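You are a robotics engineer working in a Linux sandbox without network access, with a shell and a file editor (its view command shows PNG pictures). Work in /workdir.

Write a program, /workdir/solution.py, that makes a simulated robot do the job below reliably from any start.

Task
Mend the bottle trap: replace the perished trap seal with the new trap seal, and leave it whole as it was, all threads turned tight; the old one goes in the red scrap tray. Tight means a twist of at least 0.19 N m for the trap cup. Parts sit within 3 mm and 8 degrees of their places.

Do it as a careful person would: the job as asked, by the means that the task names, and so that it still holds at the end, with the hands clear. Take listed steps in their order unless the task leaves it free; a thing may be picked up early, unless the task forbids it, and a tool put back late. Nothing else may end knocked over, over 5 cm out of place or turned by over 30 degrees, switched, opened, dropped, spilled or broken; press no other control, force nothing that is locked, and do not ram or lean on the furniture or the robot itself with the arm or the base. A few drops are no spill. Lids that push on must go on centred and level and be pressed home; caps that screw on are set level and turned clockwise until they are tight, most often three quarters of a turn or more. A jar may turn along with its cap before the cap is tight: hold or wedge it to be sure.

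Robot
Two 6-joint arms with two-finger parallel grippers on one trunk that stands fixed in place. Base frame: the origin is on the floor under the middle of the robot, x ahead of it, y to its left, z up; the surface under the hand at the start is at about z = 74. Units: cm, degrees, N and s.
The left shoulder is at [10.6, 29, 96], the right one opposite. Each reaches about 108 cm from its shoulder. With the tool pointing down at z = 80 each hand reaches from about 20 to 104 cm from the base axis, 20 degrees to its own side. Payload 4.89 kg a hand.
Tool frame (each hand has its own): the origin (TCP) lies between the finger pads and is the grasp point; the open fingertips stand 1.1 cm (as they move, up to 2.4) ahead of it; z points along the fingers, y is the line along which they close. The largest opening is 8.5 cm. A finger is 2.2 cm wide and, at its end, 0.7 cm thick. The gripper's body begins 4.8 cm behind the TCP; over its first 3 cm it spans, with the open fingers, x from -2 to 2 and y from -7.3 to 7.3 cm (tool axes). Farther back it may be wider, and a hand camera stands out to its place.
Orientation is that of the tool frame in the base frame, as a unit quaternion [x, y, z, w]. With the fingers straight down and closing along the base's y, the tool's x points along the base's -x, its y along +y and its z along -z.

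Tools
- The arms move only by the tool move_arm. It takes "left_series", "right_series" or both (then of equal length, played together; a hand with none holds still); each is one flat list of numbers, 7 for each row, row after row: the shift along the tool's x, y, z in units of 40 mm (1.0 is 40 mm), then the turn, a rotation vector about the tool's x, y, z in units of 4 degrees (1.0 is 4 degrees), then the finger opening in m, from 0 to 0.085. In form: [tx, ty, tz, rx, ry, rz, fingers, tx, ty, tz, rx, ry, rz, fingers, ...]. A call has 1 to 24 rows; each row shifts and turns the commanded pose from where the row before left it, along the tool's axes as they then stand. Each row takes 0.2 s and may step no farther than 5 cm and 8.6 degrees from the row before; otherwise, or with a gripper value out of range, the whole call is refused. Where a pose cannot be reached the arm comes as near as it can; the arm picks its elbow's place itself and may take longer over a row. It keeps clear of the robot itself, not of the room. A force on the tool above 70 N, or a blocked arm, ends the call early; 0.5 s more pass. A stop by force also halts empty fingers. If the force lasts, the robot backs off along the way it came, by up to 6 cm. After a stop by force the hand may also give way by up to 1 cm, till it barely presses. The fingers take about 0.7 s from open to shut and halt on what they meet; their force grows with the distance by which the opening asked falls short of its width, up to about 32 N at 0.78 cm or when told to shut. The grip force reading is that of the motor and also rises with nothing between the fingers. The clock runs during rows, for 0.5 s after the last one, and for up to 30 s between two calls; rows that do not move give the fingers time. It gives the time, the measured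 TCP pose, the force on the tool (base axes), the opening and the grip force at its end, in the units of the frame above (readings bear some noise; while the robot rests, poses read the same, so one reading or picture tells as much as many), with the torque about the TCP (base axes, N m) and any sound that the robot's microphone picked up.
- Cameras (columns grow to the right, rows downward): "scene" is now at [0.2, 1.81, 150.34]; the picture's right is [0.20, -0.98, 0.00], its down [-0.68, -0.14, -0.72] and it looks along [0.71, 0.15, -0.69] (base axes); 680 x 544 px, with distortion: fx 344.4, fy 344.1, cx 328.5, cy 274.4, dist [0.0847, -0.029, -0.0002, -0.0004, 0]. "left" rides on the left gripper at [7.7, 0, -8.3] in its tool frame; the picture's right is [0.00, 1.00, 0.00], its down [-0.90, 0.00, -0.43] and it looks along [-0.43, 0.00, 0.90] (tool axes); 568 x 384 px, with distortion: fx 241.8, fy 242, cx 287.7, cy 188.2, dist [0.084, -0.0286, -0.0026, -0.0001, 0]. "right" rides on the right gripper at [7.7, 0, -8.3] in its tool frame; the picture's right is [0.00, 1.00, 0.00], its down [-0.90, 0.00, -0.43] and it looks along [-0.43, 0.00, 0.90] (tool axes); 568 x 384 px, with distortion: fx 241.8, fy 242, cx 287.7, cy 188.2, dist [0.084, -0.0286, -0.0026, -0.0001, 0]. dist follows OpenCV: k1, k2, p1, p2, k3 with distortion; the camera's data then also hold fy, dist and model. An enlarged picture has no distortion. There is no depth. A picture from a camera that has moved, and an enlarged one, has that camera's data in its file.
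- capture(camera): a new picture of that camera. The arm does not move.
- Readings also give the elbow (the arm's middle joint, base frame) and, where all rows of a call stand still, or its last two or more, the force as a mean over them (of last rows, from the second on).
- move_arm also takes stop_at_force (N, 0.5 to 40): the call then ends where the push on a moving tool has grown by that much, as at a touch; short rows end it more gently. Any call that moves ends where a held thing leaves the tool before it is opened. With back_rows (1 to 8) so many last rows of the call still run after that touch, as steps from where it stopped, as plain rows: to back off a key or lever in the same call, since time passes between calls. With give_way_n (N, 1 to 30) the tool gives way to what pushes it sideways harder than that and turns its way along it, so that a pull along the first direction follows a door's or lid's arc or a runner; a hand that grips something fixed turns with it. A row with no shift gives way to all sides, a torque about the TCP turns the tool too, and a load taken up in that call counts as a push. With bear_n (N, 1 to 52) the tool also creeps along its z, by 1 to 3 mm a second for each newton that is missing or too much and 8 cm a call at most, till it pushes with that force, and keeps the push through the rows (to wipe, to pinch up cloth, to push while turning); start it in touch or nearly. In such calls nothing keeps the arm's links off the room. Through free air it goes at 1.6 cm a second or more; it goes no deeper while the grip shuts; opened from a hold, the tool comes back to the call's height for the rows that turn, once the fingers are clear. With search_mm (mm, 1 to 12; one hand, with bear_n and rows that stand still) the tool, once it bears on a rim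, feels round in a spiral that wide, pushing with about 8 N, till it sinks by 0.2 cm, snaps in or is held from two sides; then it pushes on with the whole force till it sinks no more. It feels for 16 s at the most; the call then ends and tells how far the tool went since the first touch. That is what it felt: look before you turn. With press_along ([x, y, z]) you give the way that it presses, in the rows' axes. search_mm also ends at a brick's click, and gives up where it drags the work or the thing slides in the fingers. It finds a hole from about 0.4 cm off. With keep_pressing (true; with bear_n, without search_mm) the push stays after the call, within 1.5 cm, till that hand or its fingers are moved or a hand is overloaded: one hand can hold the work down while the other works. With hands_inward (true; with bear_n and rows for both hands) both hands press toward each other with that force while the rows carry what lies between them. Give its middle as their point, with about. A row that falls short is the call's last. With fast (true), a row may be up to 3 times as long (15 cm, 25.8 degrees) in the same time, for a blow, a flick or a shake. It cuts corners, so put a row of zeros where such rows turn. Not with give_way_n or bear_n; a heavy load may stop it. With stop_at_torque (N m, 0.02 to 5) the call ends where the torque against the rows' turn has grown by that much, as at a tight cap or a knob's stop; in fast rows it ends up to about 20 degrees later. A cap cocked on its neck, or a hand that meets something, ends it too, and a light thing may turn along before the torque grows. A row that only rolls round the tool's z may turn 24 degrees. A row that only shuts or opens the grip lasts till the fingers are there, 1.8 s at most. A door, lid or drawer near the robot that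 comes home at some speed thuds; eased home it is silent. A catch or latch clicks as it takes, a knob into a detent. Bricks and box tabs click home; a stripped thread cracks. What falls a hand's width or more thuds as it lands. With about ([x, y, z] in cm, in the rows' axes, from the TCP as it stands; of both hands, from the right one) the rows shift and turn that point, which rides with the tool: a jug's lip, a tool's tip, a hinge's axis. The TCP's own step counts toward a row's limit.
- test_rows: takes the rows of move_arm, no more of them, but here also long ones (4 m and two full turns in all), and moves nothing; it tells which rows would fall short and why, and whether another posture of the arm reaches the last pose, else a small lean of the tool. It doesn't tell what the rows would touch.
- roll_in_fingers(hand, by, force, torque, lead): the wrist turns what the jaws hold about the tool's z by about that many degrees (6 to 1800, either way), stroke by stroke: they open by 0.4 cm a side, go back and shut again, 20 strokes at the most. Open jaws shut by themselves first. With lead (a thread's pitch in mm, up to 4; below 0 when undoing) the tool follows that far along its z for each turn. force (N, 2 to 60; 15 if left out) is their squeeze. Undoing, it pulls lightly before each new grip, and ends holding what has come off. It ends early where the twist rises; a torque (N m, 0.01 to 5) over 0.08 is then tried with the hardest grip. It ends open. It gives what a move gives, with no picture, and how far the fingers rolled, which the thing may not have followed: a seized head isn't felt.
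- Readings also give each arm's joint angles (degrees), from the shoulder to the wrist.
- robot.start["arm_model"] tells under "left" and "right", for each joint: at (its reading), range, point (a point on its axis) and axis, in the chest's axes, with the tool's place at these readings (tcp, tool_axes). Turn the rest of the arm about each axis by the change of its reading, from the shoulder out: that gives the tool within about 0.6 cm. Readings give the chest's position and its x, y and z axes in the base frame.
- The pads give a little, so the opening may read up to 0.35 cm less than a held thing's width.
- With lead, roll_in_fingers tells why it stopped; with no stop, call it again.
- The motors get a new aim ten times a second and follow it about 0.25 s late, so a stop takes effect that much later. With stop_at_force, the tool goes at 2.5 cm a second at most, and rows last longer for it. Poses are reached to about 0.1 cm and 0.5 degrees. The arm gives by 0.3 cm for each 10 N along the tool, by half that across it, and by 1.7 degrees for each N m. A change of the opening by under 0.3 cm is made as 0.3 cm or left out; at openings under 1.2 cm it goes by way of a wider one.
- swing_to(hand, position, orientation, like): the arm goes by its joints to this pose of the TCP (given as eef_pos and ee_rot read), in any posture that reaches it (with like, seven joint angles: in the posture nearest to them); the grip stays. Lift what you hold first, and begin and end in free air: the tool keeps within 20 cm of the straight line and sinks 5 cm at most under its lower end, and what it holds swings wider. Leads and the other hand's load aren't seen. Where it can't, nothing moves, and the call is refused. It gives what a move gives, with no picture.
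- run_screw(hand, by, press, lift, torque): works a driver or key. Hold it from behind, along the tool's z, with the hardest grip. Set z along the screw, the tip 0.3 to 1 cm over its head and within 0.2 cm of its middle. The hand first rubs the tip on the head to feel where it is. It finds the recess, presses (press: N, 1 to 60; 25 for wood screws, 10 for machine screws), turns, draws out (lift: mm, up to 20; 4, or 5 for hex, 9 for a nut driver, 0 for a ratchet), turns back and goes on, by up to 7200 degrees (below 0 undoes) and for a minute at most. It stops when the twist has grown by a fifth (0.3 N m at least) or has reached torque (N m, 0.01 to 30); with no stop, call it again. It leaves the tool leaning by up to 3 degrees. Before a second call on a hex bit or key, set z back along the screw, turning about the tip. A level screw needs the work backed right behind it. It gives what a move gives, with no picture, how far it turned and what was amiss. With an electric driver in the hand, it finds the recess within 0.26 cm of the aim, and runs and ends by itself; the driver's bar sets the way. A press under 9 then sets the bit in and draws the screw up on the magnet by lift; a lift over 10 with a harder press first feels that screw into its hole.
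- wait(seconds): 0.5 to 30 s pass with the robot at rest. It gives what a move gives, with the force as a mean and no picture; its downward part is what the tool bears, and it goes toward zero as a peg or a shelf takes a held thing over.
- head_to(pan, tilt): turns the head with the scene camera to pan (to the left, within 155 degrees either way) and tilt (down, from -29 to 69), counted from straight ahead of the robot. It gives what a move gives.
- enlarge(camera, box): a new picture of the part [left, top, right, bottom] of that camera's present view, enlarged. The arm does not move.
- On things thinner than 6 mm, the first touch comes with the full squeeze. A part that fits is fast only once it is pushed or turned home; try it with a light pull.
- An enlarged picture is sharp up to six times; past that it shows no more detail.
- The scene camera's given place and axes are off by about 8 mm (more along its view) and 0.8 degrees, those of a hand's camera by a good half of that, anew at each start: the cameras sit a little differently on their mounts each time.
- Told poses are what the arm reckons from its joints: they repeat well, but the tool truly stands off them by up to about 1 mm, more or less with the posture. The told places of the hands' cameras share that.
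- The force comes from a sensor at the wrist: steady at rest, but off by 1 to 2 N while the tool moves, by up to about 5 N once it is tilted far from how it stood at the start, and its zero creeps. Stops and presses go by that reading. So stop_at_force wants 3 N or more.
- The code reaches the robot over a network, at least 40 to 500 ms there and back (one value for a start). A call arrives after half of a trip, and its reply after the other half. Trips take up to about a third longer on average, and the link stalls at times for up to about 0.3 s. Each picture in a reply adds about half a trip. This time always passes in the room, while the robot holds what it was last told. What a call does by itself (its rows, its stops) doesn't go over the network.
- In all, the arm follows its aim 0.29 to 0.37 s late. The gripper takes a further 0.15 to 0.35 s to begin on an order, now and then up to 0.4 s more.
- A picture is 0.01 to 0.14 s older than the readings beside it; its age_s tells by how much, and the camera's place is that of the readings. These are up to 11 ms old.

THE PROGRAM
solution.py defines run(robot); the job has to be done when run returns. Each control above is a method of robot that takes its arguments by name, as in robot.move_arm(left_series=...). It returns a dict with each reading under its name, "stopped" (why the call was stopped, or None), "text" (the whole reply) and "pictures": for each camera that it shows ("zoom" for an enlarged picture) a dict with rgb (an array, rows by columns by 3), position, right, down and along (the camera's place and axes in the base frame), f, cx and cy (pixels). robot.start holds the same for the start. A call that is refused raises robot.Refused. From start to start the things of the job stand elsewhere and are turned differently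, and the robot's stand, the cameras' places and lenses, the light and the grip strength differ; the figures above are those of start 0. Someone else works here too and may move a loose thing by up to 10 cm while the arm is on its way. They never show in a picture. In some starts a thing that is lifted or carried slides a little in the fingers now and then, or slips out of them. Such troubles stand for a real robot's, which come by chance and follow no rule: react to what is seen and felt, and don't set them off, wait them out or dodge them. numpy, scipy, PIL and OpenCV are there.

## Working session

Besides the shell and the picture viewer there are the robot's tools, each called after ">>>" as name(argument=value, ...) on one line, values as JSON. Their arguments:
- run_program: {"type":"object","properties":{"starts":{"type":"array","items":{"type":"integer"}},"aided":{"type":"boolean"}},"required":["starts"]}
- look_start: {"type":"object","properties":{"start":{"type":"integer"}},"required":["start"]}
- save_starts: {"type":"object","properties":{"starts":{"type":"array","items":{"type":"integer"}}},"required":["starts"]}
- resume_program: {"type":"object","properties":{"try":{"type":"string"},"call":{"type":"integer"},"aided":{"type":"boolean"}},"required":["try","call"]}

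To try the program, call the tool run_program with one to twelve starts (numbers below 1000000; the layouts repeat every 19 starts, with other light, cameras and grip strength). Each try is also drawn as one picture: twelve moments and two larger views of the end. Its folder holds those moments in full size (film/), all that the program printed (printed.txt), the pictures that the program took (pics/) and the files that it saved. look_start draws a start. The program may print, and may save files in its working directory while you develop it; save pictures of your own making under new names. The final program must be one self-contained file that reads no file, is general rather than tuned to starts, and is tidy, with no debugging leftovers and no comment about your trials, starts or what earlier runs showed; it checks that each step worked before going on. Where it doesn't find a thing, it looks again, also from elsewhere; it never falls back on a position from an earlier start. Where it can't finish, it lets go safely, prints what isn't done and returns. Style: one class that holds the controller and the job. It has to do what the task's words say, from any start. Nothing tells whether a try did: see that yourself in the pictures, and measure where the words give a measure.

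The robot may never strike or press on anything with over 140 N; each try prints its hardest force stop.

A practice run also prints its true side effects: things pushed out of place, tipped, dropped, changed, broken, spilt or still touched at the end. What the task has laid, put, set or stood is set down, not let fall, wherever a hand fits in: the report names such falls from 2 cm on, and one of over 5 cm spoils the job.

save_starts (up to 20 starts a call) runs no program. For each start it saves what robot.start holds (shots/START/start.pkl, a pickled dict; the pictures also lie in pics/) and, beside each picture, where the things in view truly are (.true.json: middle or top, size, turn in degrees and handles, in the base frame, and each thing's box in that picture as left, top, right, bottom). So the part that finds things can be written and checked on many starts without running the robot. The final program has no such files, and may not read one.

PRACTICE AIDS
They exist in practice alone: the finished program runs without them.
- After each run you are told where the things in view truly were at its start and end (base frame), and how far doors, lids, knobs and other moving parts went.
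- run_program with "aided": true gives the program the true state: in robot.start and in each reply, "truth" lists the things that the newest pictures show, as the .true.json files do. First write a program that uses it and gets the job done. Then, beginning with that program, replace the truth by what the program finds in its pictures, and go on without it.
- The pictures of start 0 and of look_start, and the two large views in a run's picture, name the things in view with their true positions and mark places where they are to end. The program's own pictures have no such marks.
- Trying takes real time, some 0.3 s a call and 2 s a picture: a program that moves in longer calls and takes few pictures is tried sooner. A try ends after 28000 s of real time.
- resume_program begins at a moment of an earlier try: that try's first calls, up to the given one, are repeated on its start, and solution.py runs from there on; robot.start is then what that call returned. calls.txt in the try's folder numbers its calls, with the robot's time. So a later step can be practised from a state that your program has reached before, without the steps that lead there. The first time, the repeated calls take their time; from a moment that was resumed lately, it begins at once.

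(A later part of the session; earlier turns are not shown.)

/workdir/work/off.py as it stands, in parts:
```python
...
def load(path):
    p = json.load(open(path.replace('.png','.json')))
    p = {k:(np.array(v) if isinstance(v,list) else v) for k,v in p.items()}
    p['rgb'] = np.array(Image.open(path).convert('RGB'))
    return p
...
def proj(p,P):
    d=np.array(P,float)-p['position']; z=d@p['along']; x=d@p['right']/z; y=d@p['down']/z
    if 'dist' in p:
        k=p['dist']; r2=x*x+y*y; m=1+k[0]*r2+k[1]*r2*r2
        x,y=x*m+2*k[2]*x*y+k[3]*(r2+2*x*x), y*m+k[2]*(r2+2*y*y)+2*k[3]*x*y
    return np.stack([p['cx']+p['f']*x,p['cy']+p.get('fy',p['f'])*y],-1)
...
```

View /workdir/work/t.png

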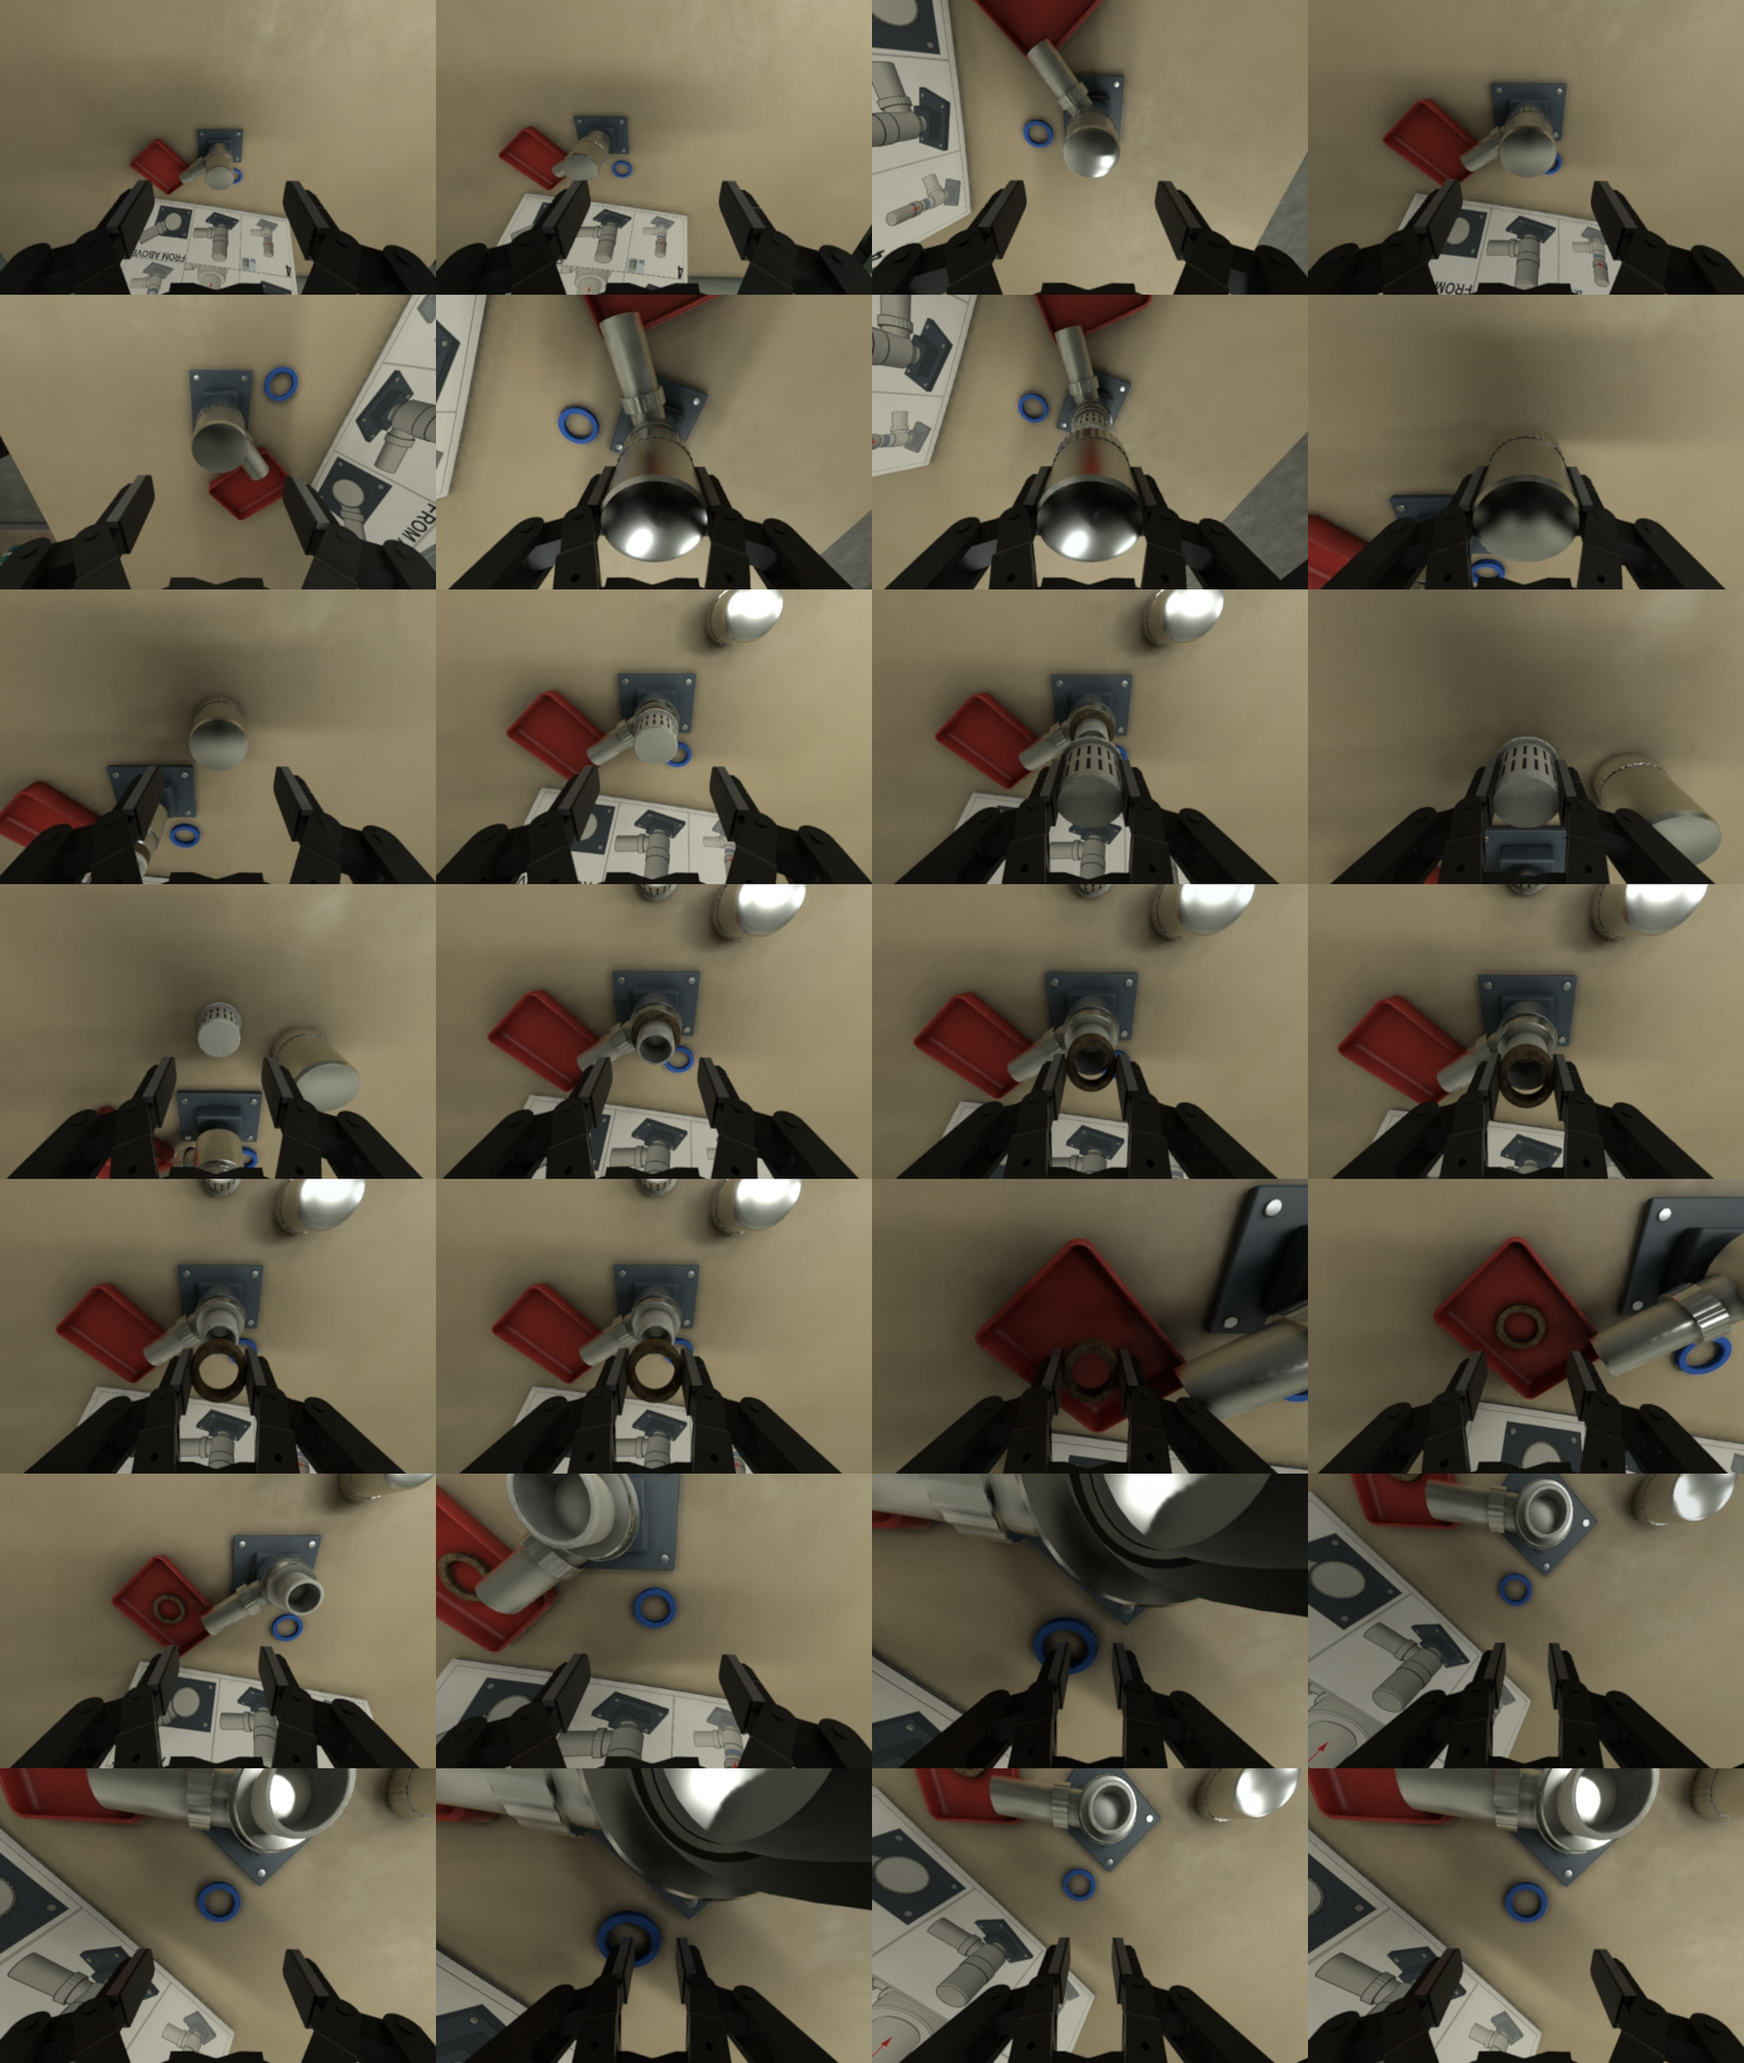

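```bash
cd /workdir/work; cat > v3.py <<'EOF'
from off import *
import re, pickle
def feats(rgb):
    L = np.log(cv2.GaussianBlur(rgb.astype(np.float32), (0,0), 0.8)+6)
    return np.dstack([(L[...,0]+L[...,1])/2-L[...,2], L[...,0]-L[...,1], L.mean(2)])
def samp(p,F,pts):
    uv=proj(p,pts).round().astype(int); ok=(uv[:,0]>=0)&(uv[:,0]<F.shape[1])&(uv[:,1]>=0)&(uv[:,1]<F.shape[0])
    return F[uv[ok,1],uv[ok,0]]
for n in range(19):
    T={t['name']:np.array(t.get('centre') or t.get('top')) for t in json.load(open(f'../shots/{n}/pics/000_scene.true.json'))['things']}
    p=load(f'../shots/{n}/pics/000_scene.png'); F=feats(p['rgb'])
    X,Y=np.meshgrid(np.arange(45,90.),np.arange(-35,35.)); ref=np.median(samp(p,F,np.stack([X.ravel(),Y.ravel(),0*X.ravel()+74],1)),0)
    out=[n,'ref',ref.round(2)]
    for k,r in (('trap cup',8),('new trap seal',4),('red scrap tray',3)):
        if k in T:
            X,Y=np.meshgrid(np.arange(-r,r,.2),np.arange(-r,r,.2)); s=samp(p,F,np.stack([X.ravel()+T[k][0],Y.ravel()+T[k][1],0*X.ravel()+74.8],1))-ref
            if k=='red scrap tray': out+=[k[:3],np.median(s,0).round(2)]
            else:
                s=s[np.argsort(s[:,0])]; out+=[k[:3],np.median(s[:len(s)//7],0).round(2)]
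    print(*out)
for d in sorted(glob.glob('../runs/042*'))+sorted(glob.glob('../runs/041*')):
    n=int(d.split('start')[1])
    T={t['name']:np.array(t.get('centre') or t.get('top')) for t in json.load(open(f'../shots/{n}/pics/000_scene.true.json'))['things']}
    fs=sorted(glob.glob(d+'/pics/*_left.png')+glob.glob(d+'/pics/*_right.png'))[2:]
    out=[n]
    refs=[np.median(feats(load(f)['rgb'])[:215].reshape(-1,3),0) for f in fs[:5]]
    out+=['ref',np.median(refs,0).round(2),'spread',np.ptp(refs,axis=0).round(2)]
    p=load(fs[3]); F=feats(p['rgb']); ref=np.median(refs,0)
    for k,r in (('trap cup',8),('new trap seal',4),('red scrap tray',3)):
        if k in T:
            X,Y=np.meshgrid(np.arange(-r,r,.2),np.arange(-r,r,.2)); s=samp(p,F,np.stack([X.ravel()+T[k][0],Y.ravel()+T[k][1],0*X.ravel()+74.8],1))-ref
            if len(s)==0: continue
            if k=='red scrap tray': out+=[k[:3],np.median(s,0).round(2)]
            else:
                s=s[np.argsort(s[:,0])]; out+=[k[:3],np.median(s[:len(s)//7],0).round(2)]
    print(*out)
for n in range(19):
    T={t['name']:(np.array(t.get('centre') or t.get('top'))[:2],t.get('yaw')) for c in ('scene','left','right') for t in json.load(open(f'../shots/{n}/pics/000_{c}.true.json'))['things']}
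    C=T['trap cup'][0]; s=pickle.load(open(f'../shots/{n}/start.pkl','rb'))
    print(n,C,{k[:3]:((v[0]-C).round(1).tolist(),v[1]) for k,v in T.items() if k!='trap cup'}, np.round(s['left_eef_pos']), np.round(s['right_eef_pos']))
EOF
python v3.py
```

```text
0 ref [0.38 0.18 4.57] tra [-0.41 -0.21 -0.73] new [-0.69 -0.29 -0.39] red [ 0.39  0.94 -0.69]
1 ref [0.32 0.14 4.79] tra [-0.4  -0.2  -0.78] new [-0.78 -0.35 -0.5 ] red [ 0.39  0.95 -0.71]
2 ref [0.33 0.12 4.7 ] tra [-0.41 -0.21 -0.79] new [-0.64 -0.24 -0.4 ] red [ 0.36  0.9  -0.71]
3 ref [0.29 0.07 4.8 ] tra [-0.41 -0.21 -0.71] new [-0.63 -0.26 -0.48] red [ 0.37  0.89 -0.64]
4 ref [0.28 0.1  4.68] tra [-0.4  -0.21 -0.67] new [-0.55 -0.18 -0.43] red [ 0.36  0.91 -0.68]
5 ref [0.32 0.13 4.87] tra [-0.4  -0.2  -0.76] new [-0.57 -0.2  -0.46] red [ 0.37  0.93 -0.71]
6 ref [0.29 0.09 4.61] tra [-0.41 -0.22 -0.71] new [-0.63 -0.24 -0.35] red [ 0.38  0.94 -0.66]
7 ref [0.32 0.12 4.67] tra [-0.42 -0.22 -0.76] new [-0.82 -0.38 -0.39] red [ 0.38  0.93 -0.73]
8 ref [0.34 0.12 4.62] tra [-0.41 -0.21 -0.67] new [-0.63 -0.26 -0.42] red [ 0.38  0.93 -0.63]
9 ref [0.29 0.09 4.75] tra [-0.41 -0.21 -0.7 ] red [ 0.37  0.92 -0.76]
10 ref [0.34 0.16 4.61] tra [-0.4  -0.21 -0.71] new [-0.67 -0.26 -0.37] red [ 0.38  0.93 -0.75]
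11 ref [0.4  0.19 4.76] tra [-0.4  -0.19 -0.84] new [-0.64 -0.23 -0.47] red [ 0.39  0.94 -0.77]
12 ref [0.3  0.13 4.69] tra [-0.41 -0.21 -0.84] new [-0.19 -0.09 -0.07] red [ 0.4   0.94 -0.76]
13 ref [0.31 0.1  4.86] tra [-0.41 -0.21 -0.83] new [-0.69 -0.27 -0.46] red [ 0.39  0.95 -0.7 ]
14 ref [0.31 0.15 4.75] tra [-0.41 -0.21 -0.84] new [-0.62 -0.24 -0.35] red [ 0.35  0.91 -0.65]
15 ref [0.26 0.06 4.85] tra [-0.41 -0.21 -0.81] new [-0.78 -0.36 -0.55] red [ 0.38  0.94 -0.75]
16 ref [0.32 0.13 4.79] tra [-0.4  -0.21 -0.74] new [-0.65 -0.24 -0.31] red [ 0.38  0.96 -0.74]
17 ref [0.34 0.11 4.79] tra [-0.41 -0.21 -0.71] new [-0.62 -0.23 -0.36] red [ 0.38  0.94 -0.74]
18 ref [0.36 0.12 4.83] tra [-0.41 -0.21 -0.75] new [-0.63 -0.23 -0.43] red [ 0.38  0.93 -0.68]
0 ref [0.29 0.12 4.53] spread [0.02 0.01 0.13] tra [-0.39 -0.2  -0.69] new [-1.02 -0.55 -0.39] red [ 0.44  0.99 -0.79]
1 ref [0.22 0.07 4.94] spread [0.04 0.01 0.11] tra [-0.38 -0.18 -0.65] new [-1.07 -0.59 -0.54] red [ 0.43  0.99 -0.96]
10 ref [0.32 0.14 4.72] spread [0.04 0.02 0.1 ] tra [-0.38 -0.19 -0.63] new [-1.07 -0.6  -0.49] red [ 0.44  0.99 -0.91]
11 ref [0.35 0.14 4.83] spread [0.04 0.01 0.16] tra [-0.37 -0.18 -0.61] new [-1.05 -0.56 -0.49] red [ 0.46  1.   -1.08]
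12 ref [0.28 0.12 4.67] spread [0.01 0.   0.06] tra [-0.38 -0.2  -0.61] new [-0.27 -0.11 -0.22] red [ 0.46  1.   -1.04]
14 ref [0.28 0.12 4.93] spread [0.01 0.01 0.15] tra [-0.37 -0.18 -0.72] new [-1.   -0.52 -0.62] red [ 0.43  0.99 -0.81]
15 ref [0.32 0.12 4.87] spread [0.02 0.01 0.1 ] tra [-0.38 -0.18 -0.58] new [-1.1  -0.61 -0.54] red [ 0.45  0.99 -0.99]
17 ref [0.32 0.13 4.99] spread [0.01 0.   0.19] tra [-0.37 -0.18 -0.74] new [-0.95 -0.47 -0.39] red [ 0.42  0.93 -1.09]
3 ref [0.27 0.08 5.02] spread [0.01 0.   0.09] tra [-0.37 -0.18 -0.59] new [-0.99 -0.51 -0.69] red [ 0.42  0.95 -1.06]
4 ref [0.34 0.16 4.76] spread [0.01 0.   0.13] tra [-0.38 -0.19 -0.77] new [-1.07 -0.6  -0.79] red [ 0.41  0.98 -0.77]
8 ref [0.38 0.15 4.72] spread [0.01 0.   0.19] tra [-0.38 -0.19 -0.67] new [-0.97 -0.48 -0.29] red [ 0.44  0.99 -0.79]
9 ref [0.28 0.08 4.84] spread [0.02 0.   0.14] tra [-0.38 -0.19 -0.84] red [ 0.42  0.95 -1.17]
2 ref [0.36 0.12 4.6 ] spread [0.02 0.01 0.15] tra [-0.38 -0.2  -0.75] new [-1.11 -0.64 -0.45] red [ 0.45  1.   -0.8 ]
6 ref [0.26 0.07 4.58] spread [0.02 0.   0.16] tra [-0.39 -0.2  -0.75] new [-1.09 -0.6  -0.48] red [ 0.45  1.01 -0.83]
0 [78.5 20. ] {'new': ([0.5, 11.2], 6.0), 'red': ([3.0, -27.0], -90.0)} [ 55.  45. 109.] [ 54. -16. 116.]
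1 [58.5  5. ] {'new': ([-4.1, -11.5], 73.0), 'red': ([3.0, -27.0], -90.0), 'scr': ([3.0, -27.0], -90.0), 'lea': ([22.2, -7.7], -92.0)} [ 53.  19. 112.] [ 66. -33. 109.]
2 [63.5 10. ] {'new': ([-8.5, -17.4], -87.0), 'red': ([3.0, -27.0], -90.0), 'scr': ([3.0, -27.0], -90.0)} [ 49.  27. 114.] [ 61. -24. 111.]
3 [78.5  0. ] {'new': ([0.1, -13.7], 85.0), 'red': ([3.0, -27.0], -90.0), 'scr': ([3.0, -27.0], -90.0)} [ 54.  14. 110.] [ 59. -33. 112.]
4 [73.5 15. ] {'new': ([1.7, -15.1], 176.0), 'red': ([-8.8, -20.8], -86.0), 'scr': ([-8.8, -20.8], -86.0)} [ 47.  31. 117.] [ 54. -16. 108.]
5 [63.5 10. ] {'new': ([9.2, -11.3], 137.0), 'red': ([3.0, -27.0], -90.0), 'scr': ([3.0, -27.0], -90.0)} [ 52.  31. 113.] [ 56. -23. 111.]
6 [73.5 10. ] {'new': ([-10.7, -6.2], -92.0), 'red': ([3.0, -27.0], -90.0)} [ 52.  22. 113.] [ 53. -19. 113.]
7 [58.5  0. ] {'new': ([-10.0, -1.4], 109.0), 'red': ([3.0, -27.0], -90.0), 'scr': ([3.0, -27.0], -90.0), 'lea': ([22.9, -13.5], -96.0)} [ 53.  17. 116.] [ 59. -37. 113.]
8 [63.5 15. ] {'new': ([-3.7, 11.9], -28.0), 'red': ([3.0, -27.0], -90.0), 'scr': ([3.0, -27.0], -90.0)} [ 60.  48. 110.] [ 47.  -8. 114.]
9 [78.5 20. ] {'red': ([5.7, -14.3], 41.0)} [ 57.  47. 108.] [ 46. -10. 117.]
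10 [58.5  5. ] {'new': ([-5.6, -13.2], -108.0), 'red': ([3.0, -27.0], -90.0), 'scr': ([3.0, -27.0], -90.0), 'lea': ([20.4, 8.2], -99.0)} [ 53.  18. 115.] [ 62. -34. 114.]
11 [63.5  0. ] {'new': ([-7.9, -12.9], 86.0), 'red': ([3.0, -27.0], -90.0), 'scr': ([3.0, -27.0], -90.0)} [ 54.  14. 116.] [ 52. -30. 115.]
12 [73.5  5. ] {'new': ([10.7, -0.7], -89.0), 'red': ([3.0, -27.0], -90.0)} [ 58.  24. 114.] [ 60. -31. 116.]
13 [73.5  5. ] {'new': ([-10.2, -11.3], 149.0), 'red': ([3.0, -27.0], -90.0)} [ 55.  28. 113.] [ 52. -20. 114.]
14 [68.5 20. ] {'new': ([14.3, -5.7], 136.0), 'red': ([3.0, -27.0], -90.0), 'scr': ([3.0, -27.0], -90.0)} [ 54.  35. 110.] [ 56.  -7. 106.]
15 [68.5  5. ] {'new': ([-4.5, -13.1], -121.0), 'red': ([3.0, -27.0], -90.0), 'scr': ([3.0, -27.0], -90.0)} [ 52.  20. 116.] [ 52. -22. 114.]
16 [63.5  5. ] {'new': ([-11.0, 1.8], -164.0), 'red': ([3.0, -27.0], -90.0), 'scr': ([3.0, -27.0], -90.0)} [ 62.  21. 110.] [ 59. -25. 113.]
17 [68.5 20. ] {'new': ([-4.8, 8.0], 17.0), 'red': ([2.9, -16.9], 124.0)} [ 67.  45. 110.] [ 47.  -4. 113.]
18 [73.5 15. ] {'new': ([-4.2, -12.8], -106.0), 'red': ([3.0, -27.0], -90.0), 'scr': ([3.0, -27.0], -90.0)} [ 63.  39. 109.] [ 54. -17. 112.]
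```

```bash
cd /workdir/work; cat > w1.py <<'EOF'
from off import load, glob, json
import numpy as np, cv2, time, re
from scipy.spatial.transform import Rotation
from scipy.optimize import least_squares

def ramp(v, a, b): return np.clip((v - a) / (b - a), 0.0, 1.0)
def disc(r): return lambda x, y: np.hypot(x, y) - r
def ring(x, y): return np.abs(np.hypot(x, y) - 2.03) - 0.35
def block(a, b, yaw):
    c, s = np.cos(np.radians(yaw)), np.sin(np.radians(yaw))
    return lambda x, y: np.maximum(np.abs(c * x + s * y) - a, np.abs(c * y - s * x) - b)

class V:
    def __init__(self):
        self.table = 74.0; self.tint = {}; self.mount = np.zeros(6)
    def project(self, view, points, mount=None):
        local = (points - view["position"]) @ np.array([view["right"], view["down"], view["along"]]).T
        if view["camera"] != "scene":
            mount = self.mount if mount is None else mount
            local = (local - mount[:3]) @ Rotation.from_rotvec(mount[3:], degrees=True).as_matrix()
        depth = np.maximum(local[..., 2], 0.1)
        x, y = np.clip(local[..., 0] / depth, -2, 2), np.clip(local[..., 1] / depth, -2, 2)
        k1, k2, p1, p2 = view["dist"][:4]
        r2 = np.minimum(x * x + y * y, 2.5)
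        gain = 1 + k1 * r2 + k2 * r2 * r2
        return np.stack([view["cx"] + view["f"] * (x * gain + 2 * p1 * x * y + p2 * (r2 + 2 * x * x)),
                         view["cy"] + view["fy"] * (y * gain + 2 * p2 * x * y + p1 * (r2 + 2 * y * y))], -1)
    def grid(self, centre, span, cell):
        n = int(round(span / cell)); steps = np.arange(-n, n + 1) * cell
        return np.stack(np.meshgrid(centre[0] + steps, centre[1] + steps, indexing="ij"), -1)
    def sample(self, view, image, xy, height, unseen=np.nan):
        px = self.project(view, np.concatenate([xy, np.full(xy.shape[:-1] + (1,), self.table + height)], -1)).astype(np.float32)
        return cv2.remap(image, px, None, cv2.INTER_LINEAR, borderValue=unseen) 
    def prepare(self, picture, camera):
        view = dict(picture, camera=camera)
        rgb = picture["rgb"] if camera == "scene" else picture["rgb"][:int(view["cy"] + 0.12 * view["f"])]
        r, g, b = np.moveaxis(np.log(cv2.GaussianBlur(rgb.astype(np.float32), (0, 0), 0.8) + 6.0), 2, 0)
        cool, red = 0.9 * b - 0.9 * r, r - g
        if camera not in self.tint:
            self.tint[camera] = [np.nanmedian(self.sample(view, c, self.grid((62, 0), 28, 1), 0)) for c in (cool, red)]
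        cool, red = cool - self.tint[camera][0], red - self.tint[camera][1]
        view["blue"], view["red"] = ramp(cool, 0.52, 0.8), ramp(red, 0.3, 0.7)
        view["slate"] = ramp(cool, 0.24, 0.38) - view["blue"]
        view["grey"] = ramp(cool, 0.07, 0.19) - view["blue"]
        view["table"] = 1 - ramp(cool, 0.07, 0.19) - view["red"]
        view["light"] = (r + g + b) / 3; view['cool'] = cool
        return view
    def fit(self, view, inside, outside, shapes, centre, span, height, cell=0.1, band=0.4):
        patch = self.grid((0, 0), 9.0, cell); edge = len(patch) // 2
        xy = self.grid(centre, span + 9.0, cell)
        maps = [self.sample(view, m, xy, height, 0.3) for m in (inside, outside)]
        best = (-1.0, None, 0)
        for index, shape in enumerate(shapes):
            d = shape(patch[..., 0], patch[..., 1])
            weight = (d * np.exp(-0.5 * (d / band) ** 2)).astype(np.float32)
            score = sum(cv2.matchTemplate(m, k / k.sum(), cv2.TM_CCORR) for m, k in zip(maps, (np.maximum(-weight, 0), np.maximum(weight, 0)))) - 1
            i, j = np.unravel_index(score.argmax(), score.shape)
            if score[i, j] > best[0]: best = (float(score[i, j]), xy[i + edge, j + edge], index)
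        return best
def truth(n):
    return {t['name']:(np.array(t.get('centre') or t.get('top'))[:2],t.get('yaw')) for c in ('scene','left','right') for t in json.load(open(f'../shots/{n}/pics/000_{c}.true.json'))['things']}
if __name__ == '__main__':
  for n in range(19):
    T = truth(n); m = V(); t0 = time.time()
    v = m.prepare(load(f'../shots/{n}/pics/000_scene.png'), 'scene')
    yaws = np.arange(0, 180, 15)
    s, p, k = m.fit(v, v['slate'], v['table'], [block(4.5, 5.5, a) for a in yaws], (68, 0), 45, 0.6, 0.5, 1.0)
    # second best
    sl = v['slate'].copy(); u = m.project(v, np.r_[p, 74.5]).astype(int); sl[u[1]-20:u[1]+20, u[0]-25:u[0]+25] = 0
    s2 = m.fit(v, sl, v['table'], [block(4.5, 5.5, a) for a in yaws], (68, 0), 45, 0.6, 0.5, 1.0)[0]
    st, pt, kt = m.fit(v, v['red'], 1 - v['red'], [block(6.5, 5, a) for a in yaws], (68, 0), 50, 1.5, 0.5, 1.0)
    bl = ramp(v['cool'], 0.3, 0.6)
    sr, pr, _ = m.fit(v, bl, v['table'], [ring], p, 25, 0.5, 0.25, 0.7)
    print(n, 'plate %.2f (%.2f)' % (s, s2), p - T['trap cup'][0], yaws[k], 'tray %.2f' % st, pt - T['red scrap tray'][0], yaws[kt], 'ring %.2f' % sr, pr - T.get('new trap seal', [0])[0], '%.2f s' % (time.time() - t0))
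EOF
python w1.py
```

```text
0 plate 0.61 (0.12) [1.  1.5] 0 tray 0.92 [1.5 1.5] 90 ring 0.49 [0.75 1.55] 0.15 s
1 plate 0.61 (0.08) [0. 1.] 0 tray 0.95 [0.5 0.5] 90 ring 0.66 [-0.15  0.75] 0.12 s
2 plate 0.60 (0.14) [-1.   0.5] 0 tray 0.94 [-0.5  0. ] 90 ring 0.53 [-1.25  0.15] 0.11 s
3 plate 0.67 (0.12) [2.5 1.5] 0 tray 0.91 [3.5 1. ] 90 ring 0.43 [2.65 1.45] 0.11 s
4 plate 0.55 (0.14) [ 0.5 -1.5] 0 tray 0.95 [ 0.8 -1.2] 90 ring 0.27 [ 0.3  -1.15] 0.11 s
5 plate 0.58 (0.14) [-0.5 -1. ] 0 tray 0.94 [ 0. -1.] 90 ring 0.25 [-0.7 -0.7] 0.11 s
6 plate 0.55 (0.07) [ 0. -1.] 0 tray 0.92 [ 1.5 -1.5] 90 ring 0.45 [ 0.2  -1.05] 0.12 s
7 plate 0.70 (0.06) [2.  0.5] 0 tray 0.92 [3.5 0. ] 90 ring 0.69 [2.25 0.4 ] 0.12 s
8 plate 0.59 (0.14) [-1.   0.5] 0 tray 0.95 [-0.5  0.5] 90 ring 0.50 [-1.05  0.35] 0.12 s
9 plate 0.50 (0.00) [-3.   0.5] 0 tray 0.91 [-3.7  0.3] 45 ring 0.00 [76.5  41.75] 0.12 s
10 plate 0.57 (0.11) [-1. -1.] 0 tray 0.95 [-0.5 -1.5] 90 ring 0.56 [-0.9 -1.3] 0.11 s
11 plate 0.59 (0.13) [0.  0.5] 0 tray 0.95 [0.5 0.5] 90 ring 0.51 [0.15 0.4 ] 0.10 s
12 plate 0.56 (0.00) [ 0.  -0.5] 0 tray 0.92 [ 1.5 -1. ] 90 ring 0.00 [-22.45  21.45] 0.11 s
13 plate 0.63 (0.11) [0.  0.5] 0 tray 0.94 [0.5 1. ] 90 ring 0.61 [0.2 0.8] 0.12 s
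14 plate 0.61 (0.10) [-1.5  0.5] 0 tray 0.94 [-1.   0.5] 90 ring 0.25 [-1.55  0.45] 0.11 s
15 plate 0.67 (0.09) [-1. -1.] 0 tray 0.94 [ 0.  -0.5] 90 ring 0.61 [-0.75 -0.65] 0.11 s
16 plate 0.56 (0.13) [-0.5 -0.5] 0 tray 0.94 [-0.5  0. ] 90 ring 0.56 [-0.25 -0.3 ] 0.11 s
17 plate 0.46 (0.00) [-1.5  1. ] 0 tray 0.90 [-0.9  1.4] 120 ring 0.35 [-1.45  1.  ] 0.11 s
18 plate 0.59 (0.13) [2.  1.5] 0 tray 0.92 [2.5 1.5] 90 ring 0.47 [1.95 1.8 ] 0.10 s
```

```bash
cd /workdir/work; cat > w2.py <<'EOF'
from w1 import *
np.set_printoptions(precision=2, suppress=True, linewidth=200)
for d in sorted(glob.glob('../runs/042*'))+sorted(glob.glob('../runs/041*')):
    n=int(d.split('start')[1]); T=truth(n)
    if n==9: T['new trap seal']=(np.array([87.3,23.6]),0)
    C=T['trap cup'][0]; N=T['new trap seal'][0]; Y=T['red scrap tray'][0]
    fs=sorted(glob.glob(d+'/pics/*_left.png')+glob.glob(d+'/pics/*_right.png'))[2:]
    m=V(); vs=[m.prepare(load(f),'hand') for f in fs]
    sight=[]; out=[]
    for v in vs[:5]:
        s,p,k=m.fit(v,v['slate'],v['table'],[block(4.5,5.5,0)],C,2,0.8,0.05)
        sr,pr,_=m.fit(v,v['blue'],1-v['blue'],[ring],N,2,0.6,0.05)
        st,pt,_=m.fit(v,v['red'],1-v['red'],[block(6.5,5,T['red scrap tray'][1])],Y,2,1.8,0.05)
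        out.append('%.2f %s r %.2f %s'%(s,p-C,sr,pr-N))
        if s>0.3: sight.append((v,0,0.8,m.project(v,np.r_[p,74.8]),1.5))
        if sr>0.7: sight.append((v,1,0.6,m.project(v,np.r_[pr,74.6]),0.5))
    print(n,' | '.join(out))
    def res(x):
        return np.concatenate([(m.project(v,np.r_[x[6+2*i:8+2*i],74+h],x[:6])-px)/sg for v,i,h,px,sg in sight]+[x[:6]/0.4,(x[6:8]-C)/0.05,(x[8:]-N)/5])
    r=least_squares(res,np.r_[np.zeros(6),C,N],loss='soft_l1'); 
    errs=[]
    for mount in (np.zeros(6),r.x[:6]):
        m.mount=mount; e=[]
        for v in vs[5:]:
            if np.linalg.norm(v['position'][:2]-N)<12 and v['position'][2]<104:
                sr,pr,_=m.fit(v,v['blue'],1-v['blue'],[ring],N,2,0.6,0.05)
                if sr>0.7: e.append(pr-N)
        errs.append(np.array(e[-3:]).ravel())
    print('    mount',r.x[:6],'ring',r.x[8:]-N,'rms',np.sqrt(np.mean(r.fun**2)).round(2),'raw',errs[0],'cal',errs[1])
EOF
python w2.py
```

```text
0 0.48 [-0.55 -0.25] r 0.91 [-0.45 -0.5 ] | 0.51 [-0.45  0.  ] r 0.91 [-0.35 -0.2 ] | 0.06 [ 0.25 -0.2 ] r -0.17 [-2. -2.] | 0.33 [-0.2 -0.2] r 0.93 [-0.2  -0.45] | 0.34 [-0.1  0.1] r 0.78 [-0.05 -0.1 ]
    mount [ 0.01  0.15 -0.5  -0.33  0.19 -0.02] ring [ 0.04 -0.11] rms 0.41 raw [-0.2 -0.1] cal [0.05 0.  ]
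1 0.49 [-0.2  -0.25] r 0.92 [-0.1  -0.15] | 0.53 [-0.15 -0.1 ] r 0.93 [0. 0.] | 0.02 [0.45 0.15] r 0.72 [0.55 0.3 ] | 0.37 [-0.05 -0.3 ] r 0.96 [ 0.05 -0.1 ] | 0.30 [-0.45  0.15] r -0.15 [0.8 2. ]
    mount [ 0.42  0.08 -0.4  -0.1   0.02  0.11] ring [0.03 0.19] rms 0.4 raw [ 0.5   0.4   0.05 -0.3   0.   -0.25] cal [0.   0.15 0.05 0.15 0.05 0.15]
10 0.46 [0.1 0.2] r 0.93 [0.2 0.2] | 0.51 [0.1 0.3] r 0.94 [0.25 0.25] | 0.08 [-0.05  0.35] r 0.30 [0.05 0.35] | 0.34 [0.15 0.2 ] r 0.97 [0.25 0.3 ] | 0.30 [0.05 0.  ] r -0.29 [-0.5   1.55]
    mount [-0.2  -0.03 -0.2   0.04  0.1   0.02] ring [0.14 0.07] rms 0.29 raw [0.05 0.35 0.2  0.15 0.1  0.2 ] cal [0.2  0.2  0.1  0.   0.05 0.05]
11 0.40 [0.45 0.25] r 0.87 [0.6 0.6] | 0.44 [0.45 0.5 ] r 0.90 [0.7 1. ] | 0.05 [0.1 0.7] r 0.48 [0.3 0.8] | 0.28 [0.7 0.1] r 0.91 [0.9 0.7] | 0.26 [ 0.35 -0.55] r -0.28 [2. 2.]
    mount [-0.04 -0.23 -1.16  0.08 -0.24 -0.04] ring [0.14 0.11] rms 0.7 raw [0.95 0.15 0.45 0.15] cal [0.15 0.   0.15 0.  ]
12 0.45 [ 0.25 -0.2 ] r -0.37 [-2.  2.] | 0.47 [0.25 0.2 ] r -0.25 [-2.  2.] | 0.09 [0.45 0.75] r 0.90 [-0.15  0.45] | 0.31 [ 0.55 -0.25] r -0.13 [-2.    0.45] | 0.30 [-0.25 -0.45] r 0.91 [-0.7 -0.3]
    mount [ 0.27 -0.3  -0.34  0.02 -0.01  0.03] ring [-0.36  0.06] rms 0.51 raw [-0.35  0.5  -0.3   0.55  0.25 -0.25] cal [-0.4   0.05 -0.35  0.05 -0.1   0.  ]
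14 0.49 [-0.2  0.2] r -0.40 [-2. -2.] | 0.55 [-0.05  0.2 ] r -0.40 [-2.    1.65] | 0.05 [-0.35  0.05] r 0.97 [-0.35  0.15] | 0.39 [-0.05  0.1 ] r -0.31 [-2. -2.] | 0.40 [ 0.05 -0.15] r 0.95 [ 0.05 -0.1 ]
    mount [-0.07 -0.1  -0.09 -0.03 -0.17 -0.12] ring [-0.13  0.05] rms 0.34 raw [-0.4   0.1   0.05  0.15] cal [-0.2   0.15 -0.2   0.1  -0.05  0.  ]
15 0.52 [-0.4  1. ] r 0.96 [-0.25  0.85] | 0.57 [-0.25  0.85] r 0.94 [-0.1   0.65] | 0.08 [-0.9 -0.5] r 0.18 [-0.9 -0.6] | 0.38 [-0.3  0.9] r 0.98 [-0.2  0.6] | 0.37 [1.  0.3] r -0.29 [1.9 1.2]
    mount [-0.77  0.1   0.38 -0.23 -0.3   0.27] ring [ 0.06 -0.13] rms 0.56 raw [-0.8  -0.95 -0.3   0.85 -0.05  0.85] cal [-0.1  -0.2   0.05  0.    0.2  -0.05]
17 0.42 [-0.1 -0.4] r 0.94 [ 0.  -0.3] | 0.49 [-0.2 -0.5] r 0.95 [-0.05 -0.4 ] | -0.05 [ 0.35 -0.15] r 0.28 [0.35 0.05] | 0.34 [-0.1 -0.3] r 0.98 [ 0.  -0.1] | 0.34 [-0.2   0.15] r 0.99 [-0.2   0.25]
    mount [ 0.09 -0.07  0.39 -0.19  0.4  -0.16] ring [0.1  0.02] rms 0.36 raw [ 0.05 -0.05  0.05 -0.05  0.1  -0.25] cal [0.15 0.1  0.15 0.1  0.15 0.  ]
3 0.40 [-0.45  0.05] r 0.85 [-0.5  0.4] | 0.43 [-0.3   0.35] r 0.88 [-0.4   0.65] | 0.03 [-0.25  0.  ] r 0.23 [-0.25  0.1 ] | 0.30 [0.1 0.1] r 0.92 [-0.05  0.5 ] | 0.31 [ 0.25 -0.2 ] r -0.29 [-1.4  1.7]
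    mount [-0.2  -0.24 -0.67 -0.67  0.07 -0.25] ring [-0.04  0.03] rms 0.64 raw [ 0.    0.1   0.    0.1  -0.1   0.05] cal [-0.05 -0.05 -0.05 -0.1   0.   -0.15]
4 0.51 [-0.6 -0.2] r 0.93 [-0.65 -0.2 ] | 0.55 [-0.6  -0.15] r 0.92 [-0.65 -0.2 ] | 0.03 [ 0.15 -0.35] r -0.18 [-1.95  2.  ] | 0.38 [-0.45 -0.1 ] r 0.95 [-0.5 -0.1] | 0.38 [-0.15  0.55] r -0.40 [1.7 2. ]
    mount [-0.01  0.29  0.05 -0.33  0.31 -0.13] ring [ 0.02 -0.02] rms 0.32 raw [-0.35 -0.05] cal [0.1  0.05]
8 0.47 [-0.05 -0.2 ] r 0.93 [-0.05 -0.1 ] | 0.54 [-0.1  -0.25] r 0.94 [-0.05 -0.2 ] | -0.01 [ 0.3 -0.1] r -0.21 [-1.15 -2.  ] | 0.37 [-0.15 -0.2 ] r 0.98 [-0.15 -0.1 ] | 0.36 [-0.3  0.2] r 0.54 [-0.35  0.15]
    mount [0.21 0.13 0.29 0.08 0.   0.09] ring [0.05 0.04] rms 0.25 raw [-0.1 -0.2] cal [0.05 0.  ]
9 0.45 [ 0.2 -0.2] r -0.26 [-2.   1.9] | 0.49 [0.1 0. ] r 0.08 [ 0.05 -0.15] | 0.01 [0.25 0.3 ] r 0.93 [0. 0.] | 0.34 [ 0.3  -0.15] r 0.06 [-0.35 -0.45] | 0.36 [-0.1  -0.35] r 0.95 [-0.25 -0.5 ]
    mount [ 0.11 -0.21 -0.16  0.02  0.03 -0.04] ring [-0.11 -0.24] rms 0.25 raw [ 0.25  0.    0.2  -0.1   0.2  -0.05] cal [-0.05 -0.1  -0.1  -0.15 -0.05 -0.1 ]
2 0.47 [-0.35  0.  ] r 0.94 [-0.1  -0.05] | 0.52 [-0.2   0.15] r 0.94 [0.05 0.05] | 0.01 [ 0.1  -0.15] r -0.30 [2. 2.] | 0.36 [-0.1   0.05] r 0.96 [0. 0.] | 0.34 [0.1 0.2] r -0.40 [-2. -2.]
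    mount [-0.03  0.19 -0.18 -0.02 -0.07  0.19] ring [ 0.04 -0.18] rms 0.31 raw [ 0.   -0.1  -0.05  0.  ] cal [ 0.05 -0.15  0.15 -0.05]
6 0.47 [-0.05 -0.35] r 0.93 [ 0.05 -0.35] | 0.53 [ 0.  -0.2] r 0.96 [ 0.05 -0.25] | 0.05 [0.3  0.05] r 0.97 [0.3  0.05] | 0.41 [-0.05 -0.2 ] r 0.89 [ 0.05 -0.2 ] | 0.41 [-0.2  0.1] r 0.96 [-0.25  0.  ]
    mount [ 0.13  0.06 -0.11  0.11  0.24  0.03] ring [0. 0.] rms 0.28 raw [ 0.05 -0.15  0.05 -0.15  0.05 -0.1 ] cal [0.05 0.05 0.05 0.05 0.05 0.15]
```

```bash
cd /workdir/work; cat > w3.py <<'EOF'
from w1 import *
from PIL import Image
rows=[]
for d in ['042_start0','042_start11','042_start17','042_start3']:
    d='../runs/'+d; n=int(d.split('start')[1]); T=truth(n); C=T['trap cup'][0]
    fs=sorted(glob.glob(d+'/pics/*_left.png')+glob.glob(d+'/pics/*_right.png'))[2:]
    m=V(); vs=[m.prepare(load(f),'hand') for f in fs[:5]]
    r1=[];r2=[]
    for v in vs:
        g=m.grid(C,8,0.05)
        r1.append(np.dstack([m.sample(v,v['rgb'][...,c].astype(np.float32),g,0.8,0) for c in range(3)]))
        r2.append(np.dstack([m.sample(v,v[c].astype(np.float32),g,0.8,0)*255 for c in ('table','grey','slate')]))
    rows+=[np.hstack(r1)]+([np.hstack(r2)] if n in (0,11) else [])
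Image.fromarray(np.vstack(rows).clip(0,255).astype(np.uint8)).save('t.png')
EOF
python w3.py
```

```text
(no output)
```

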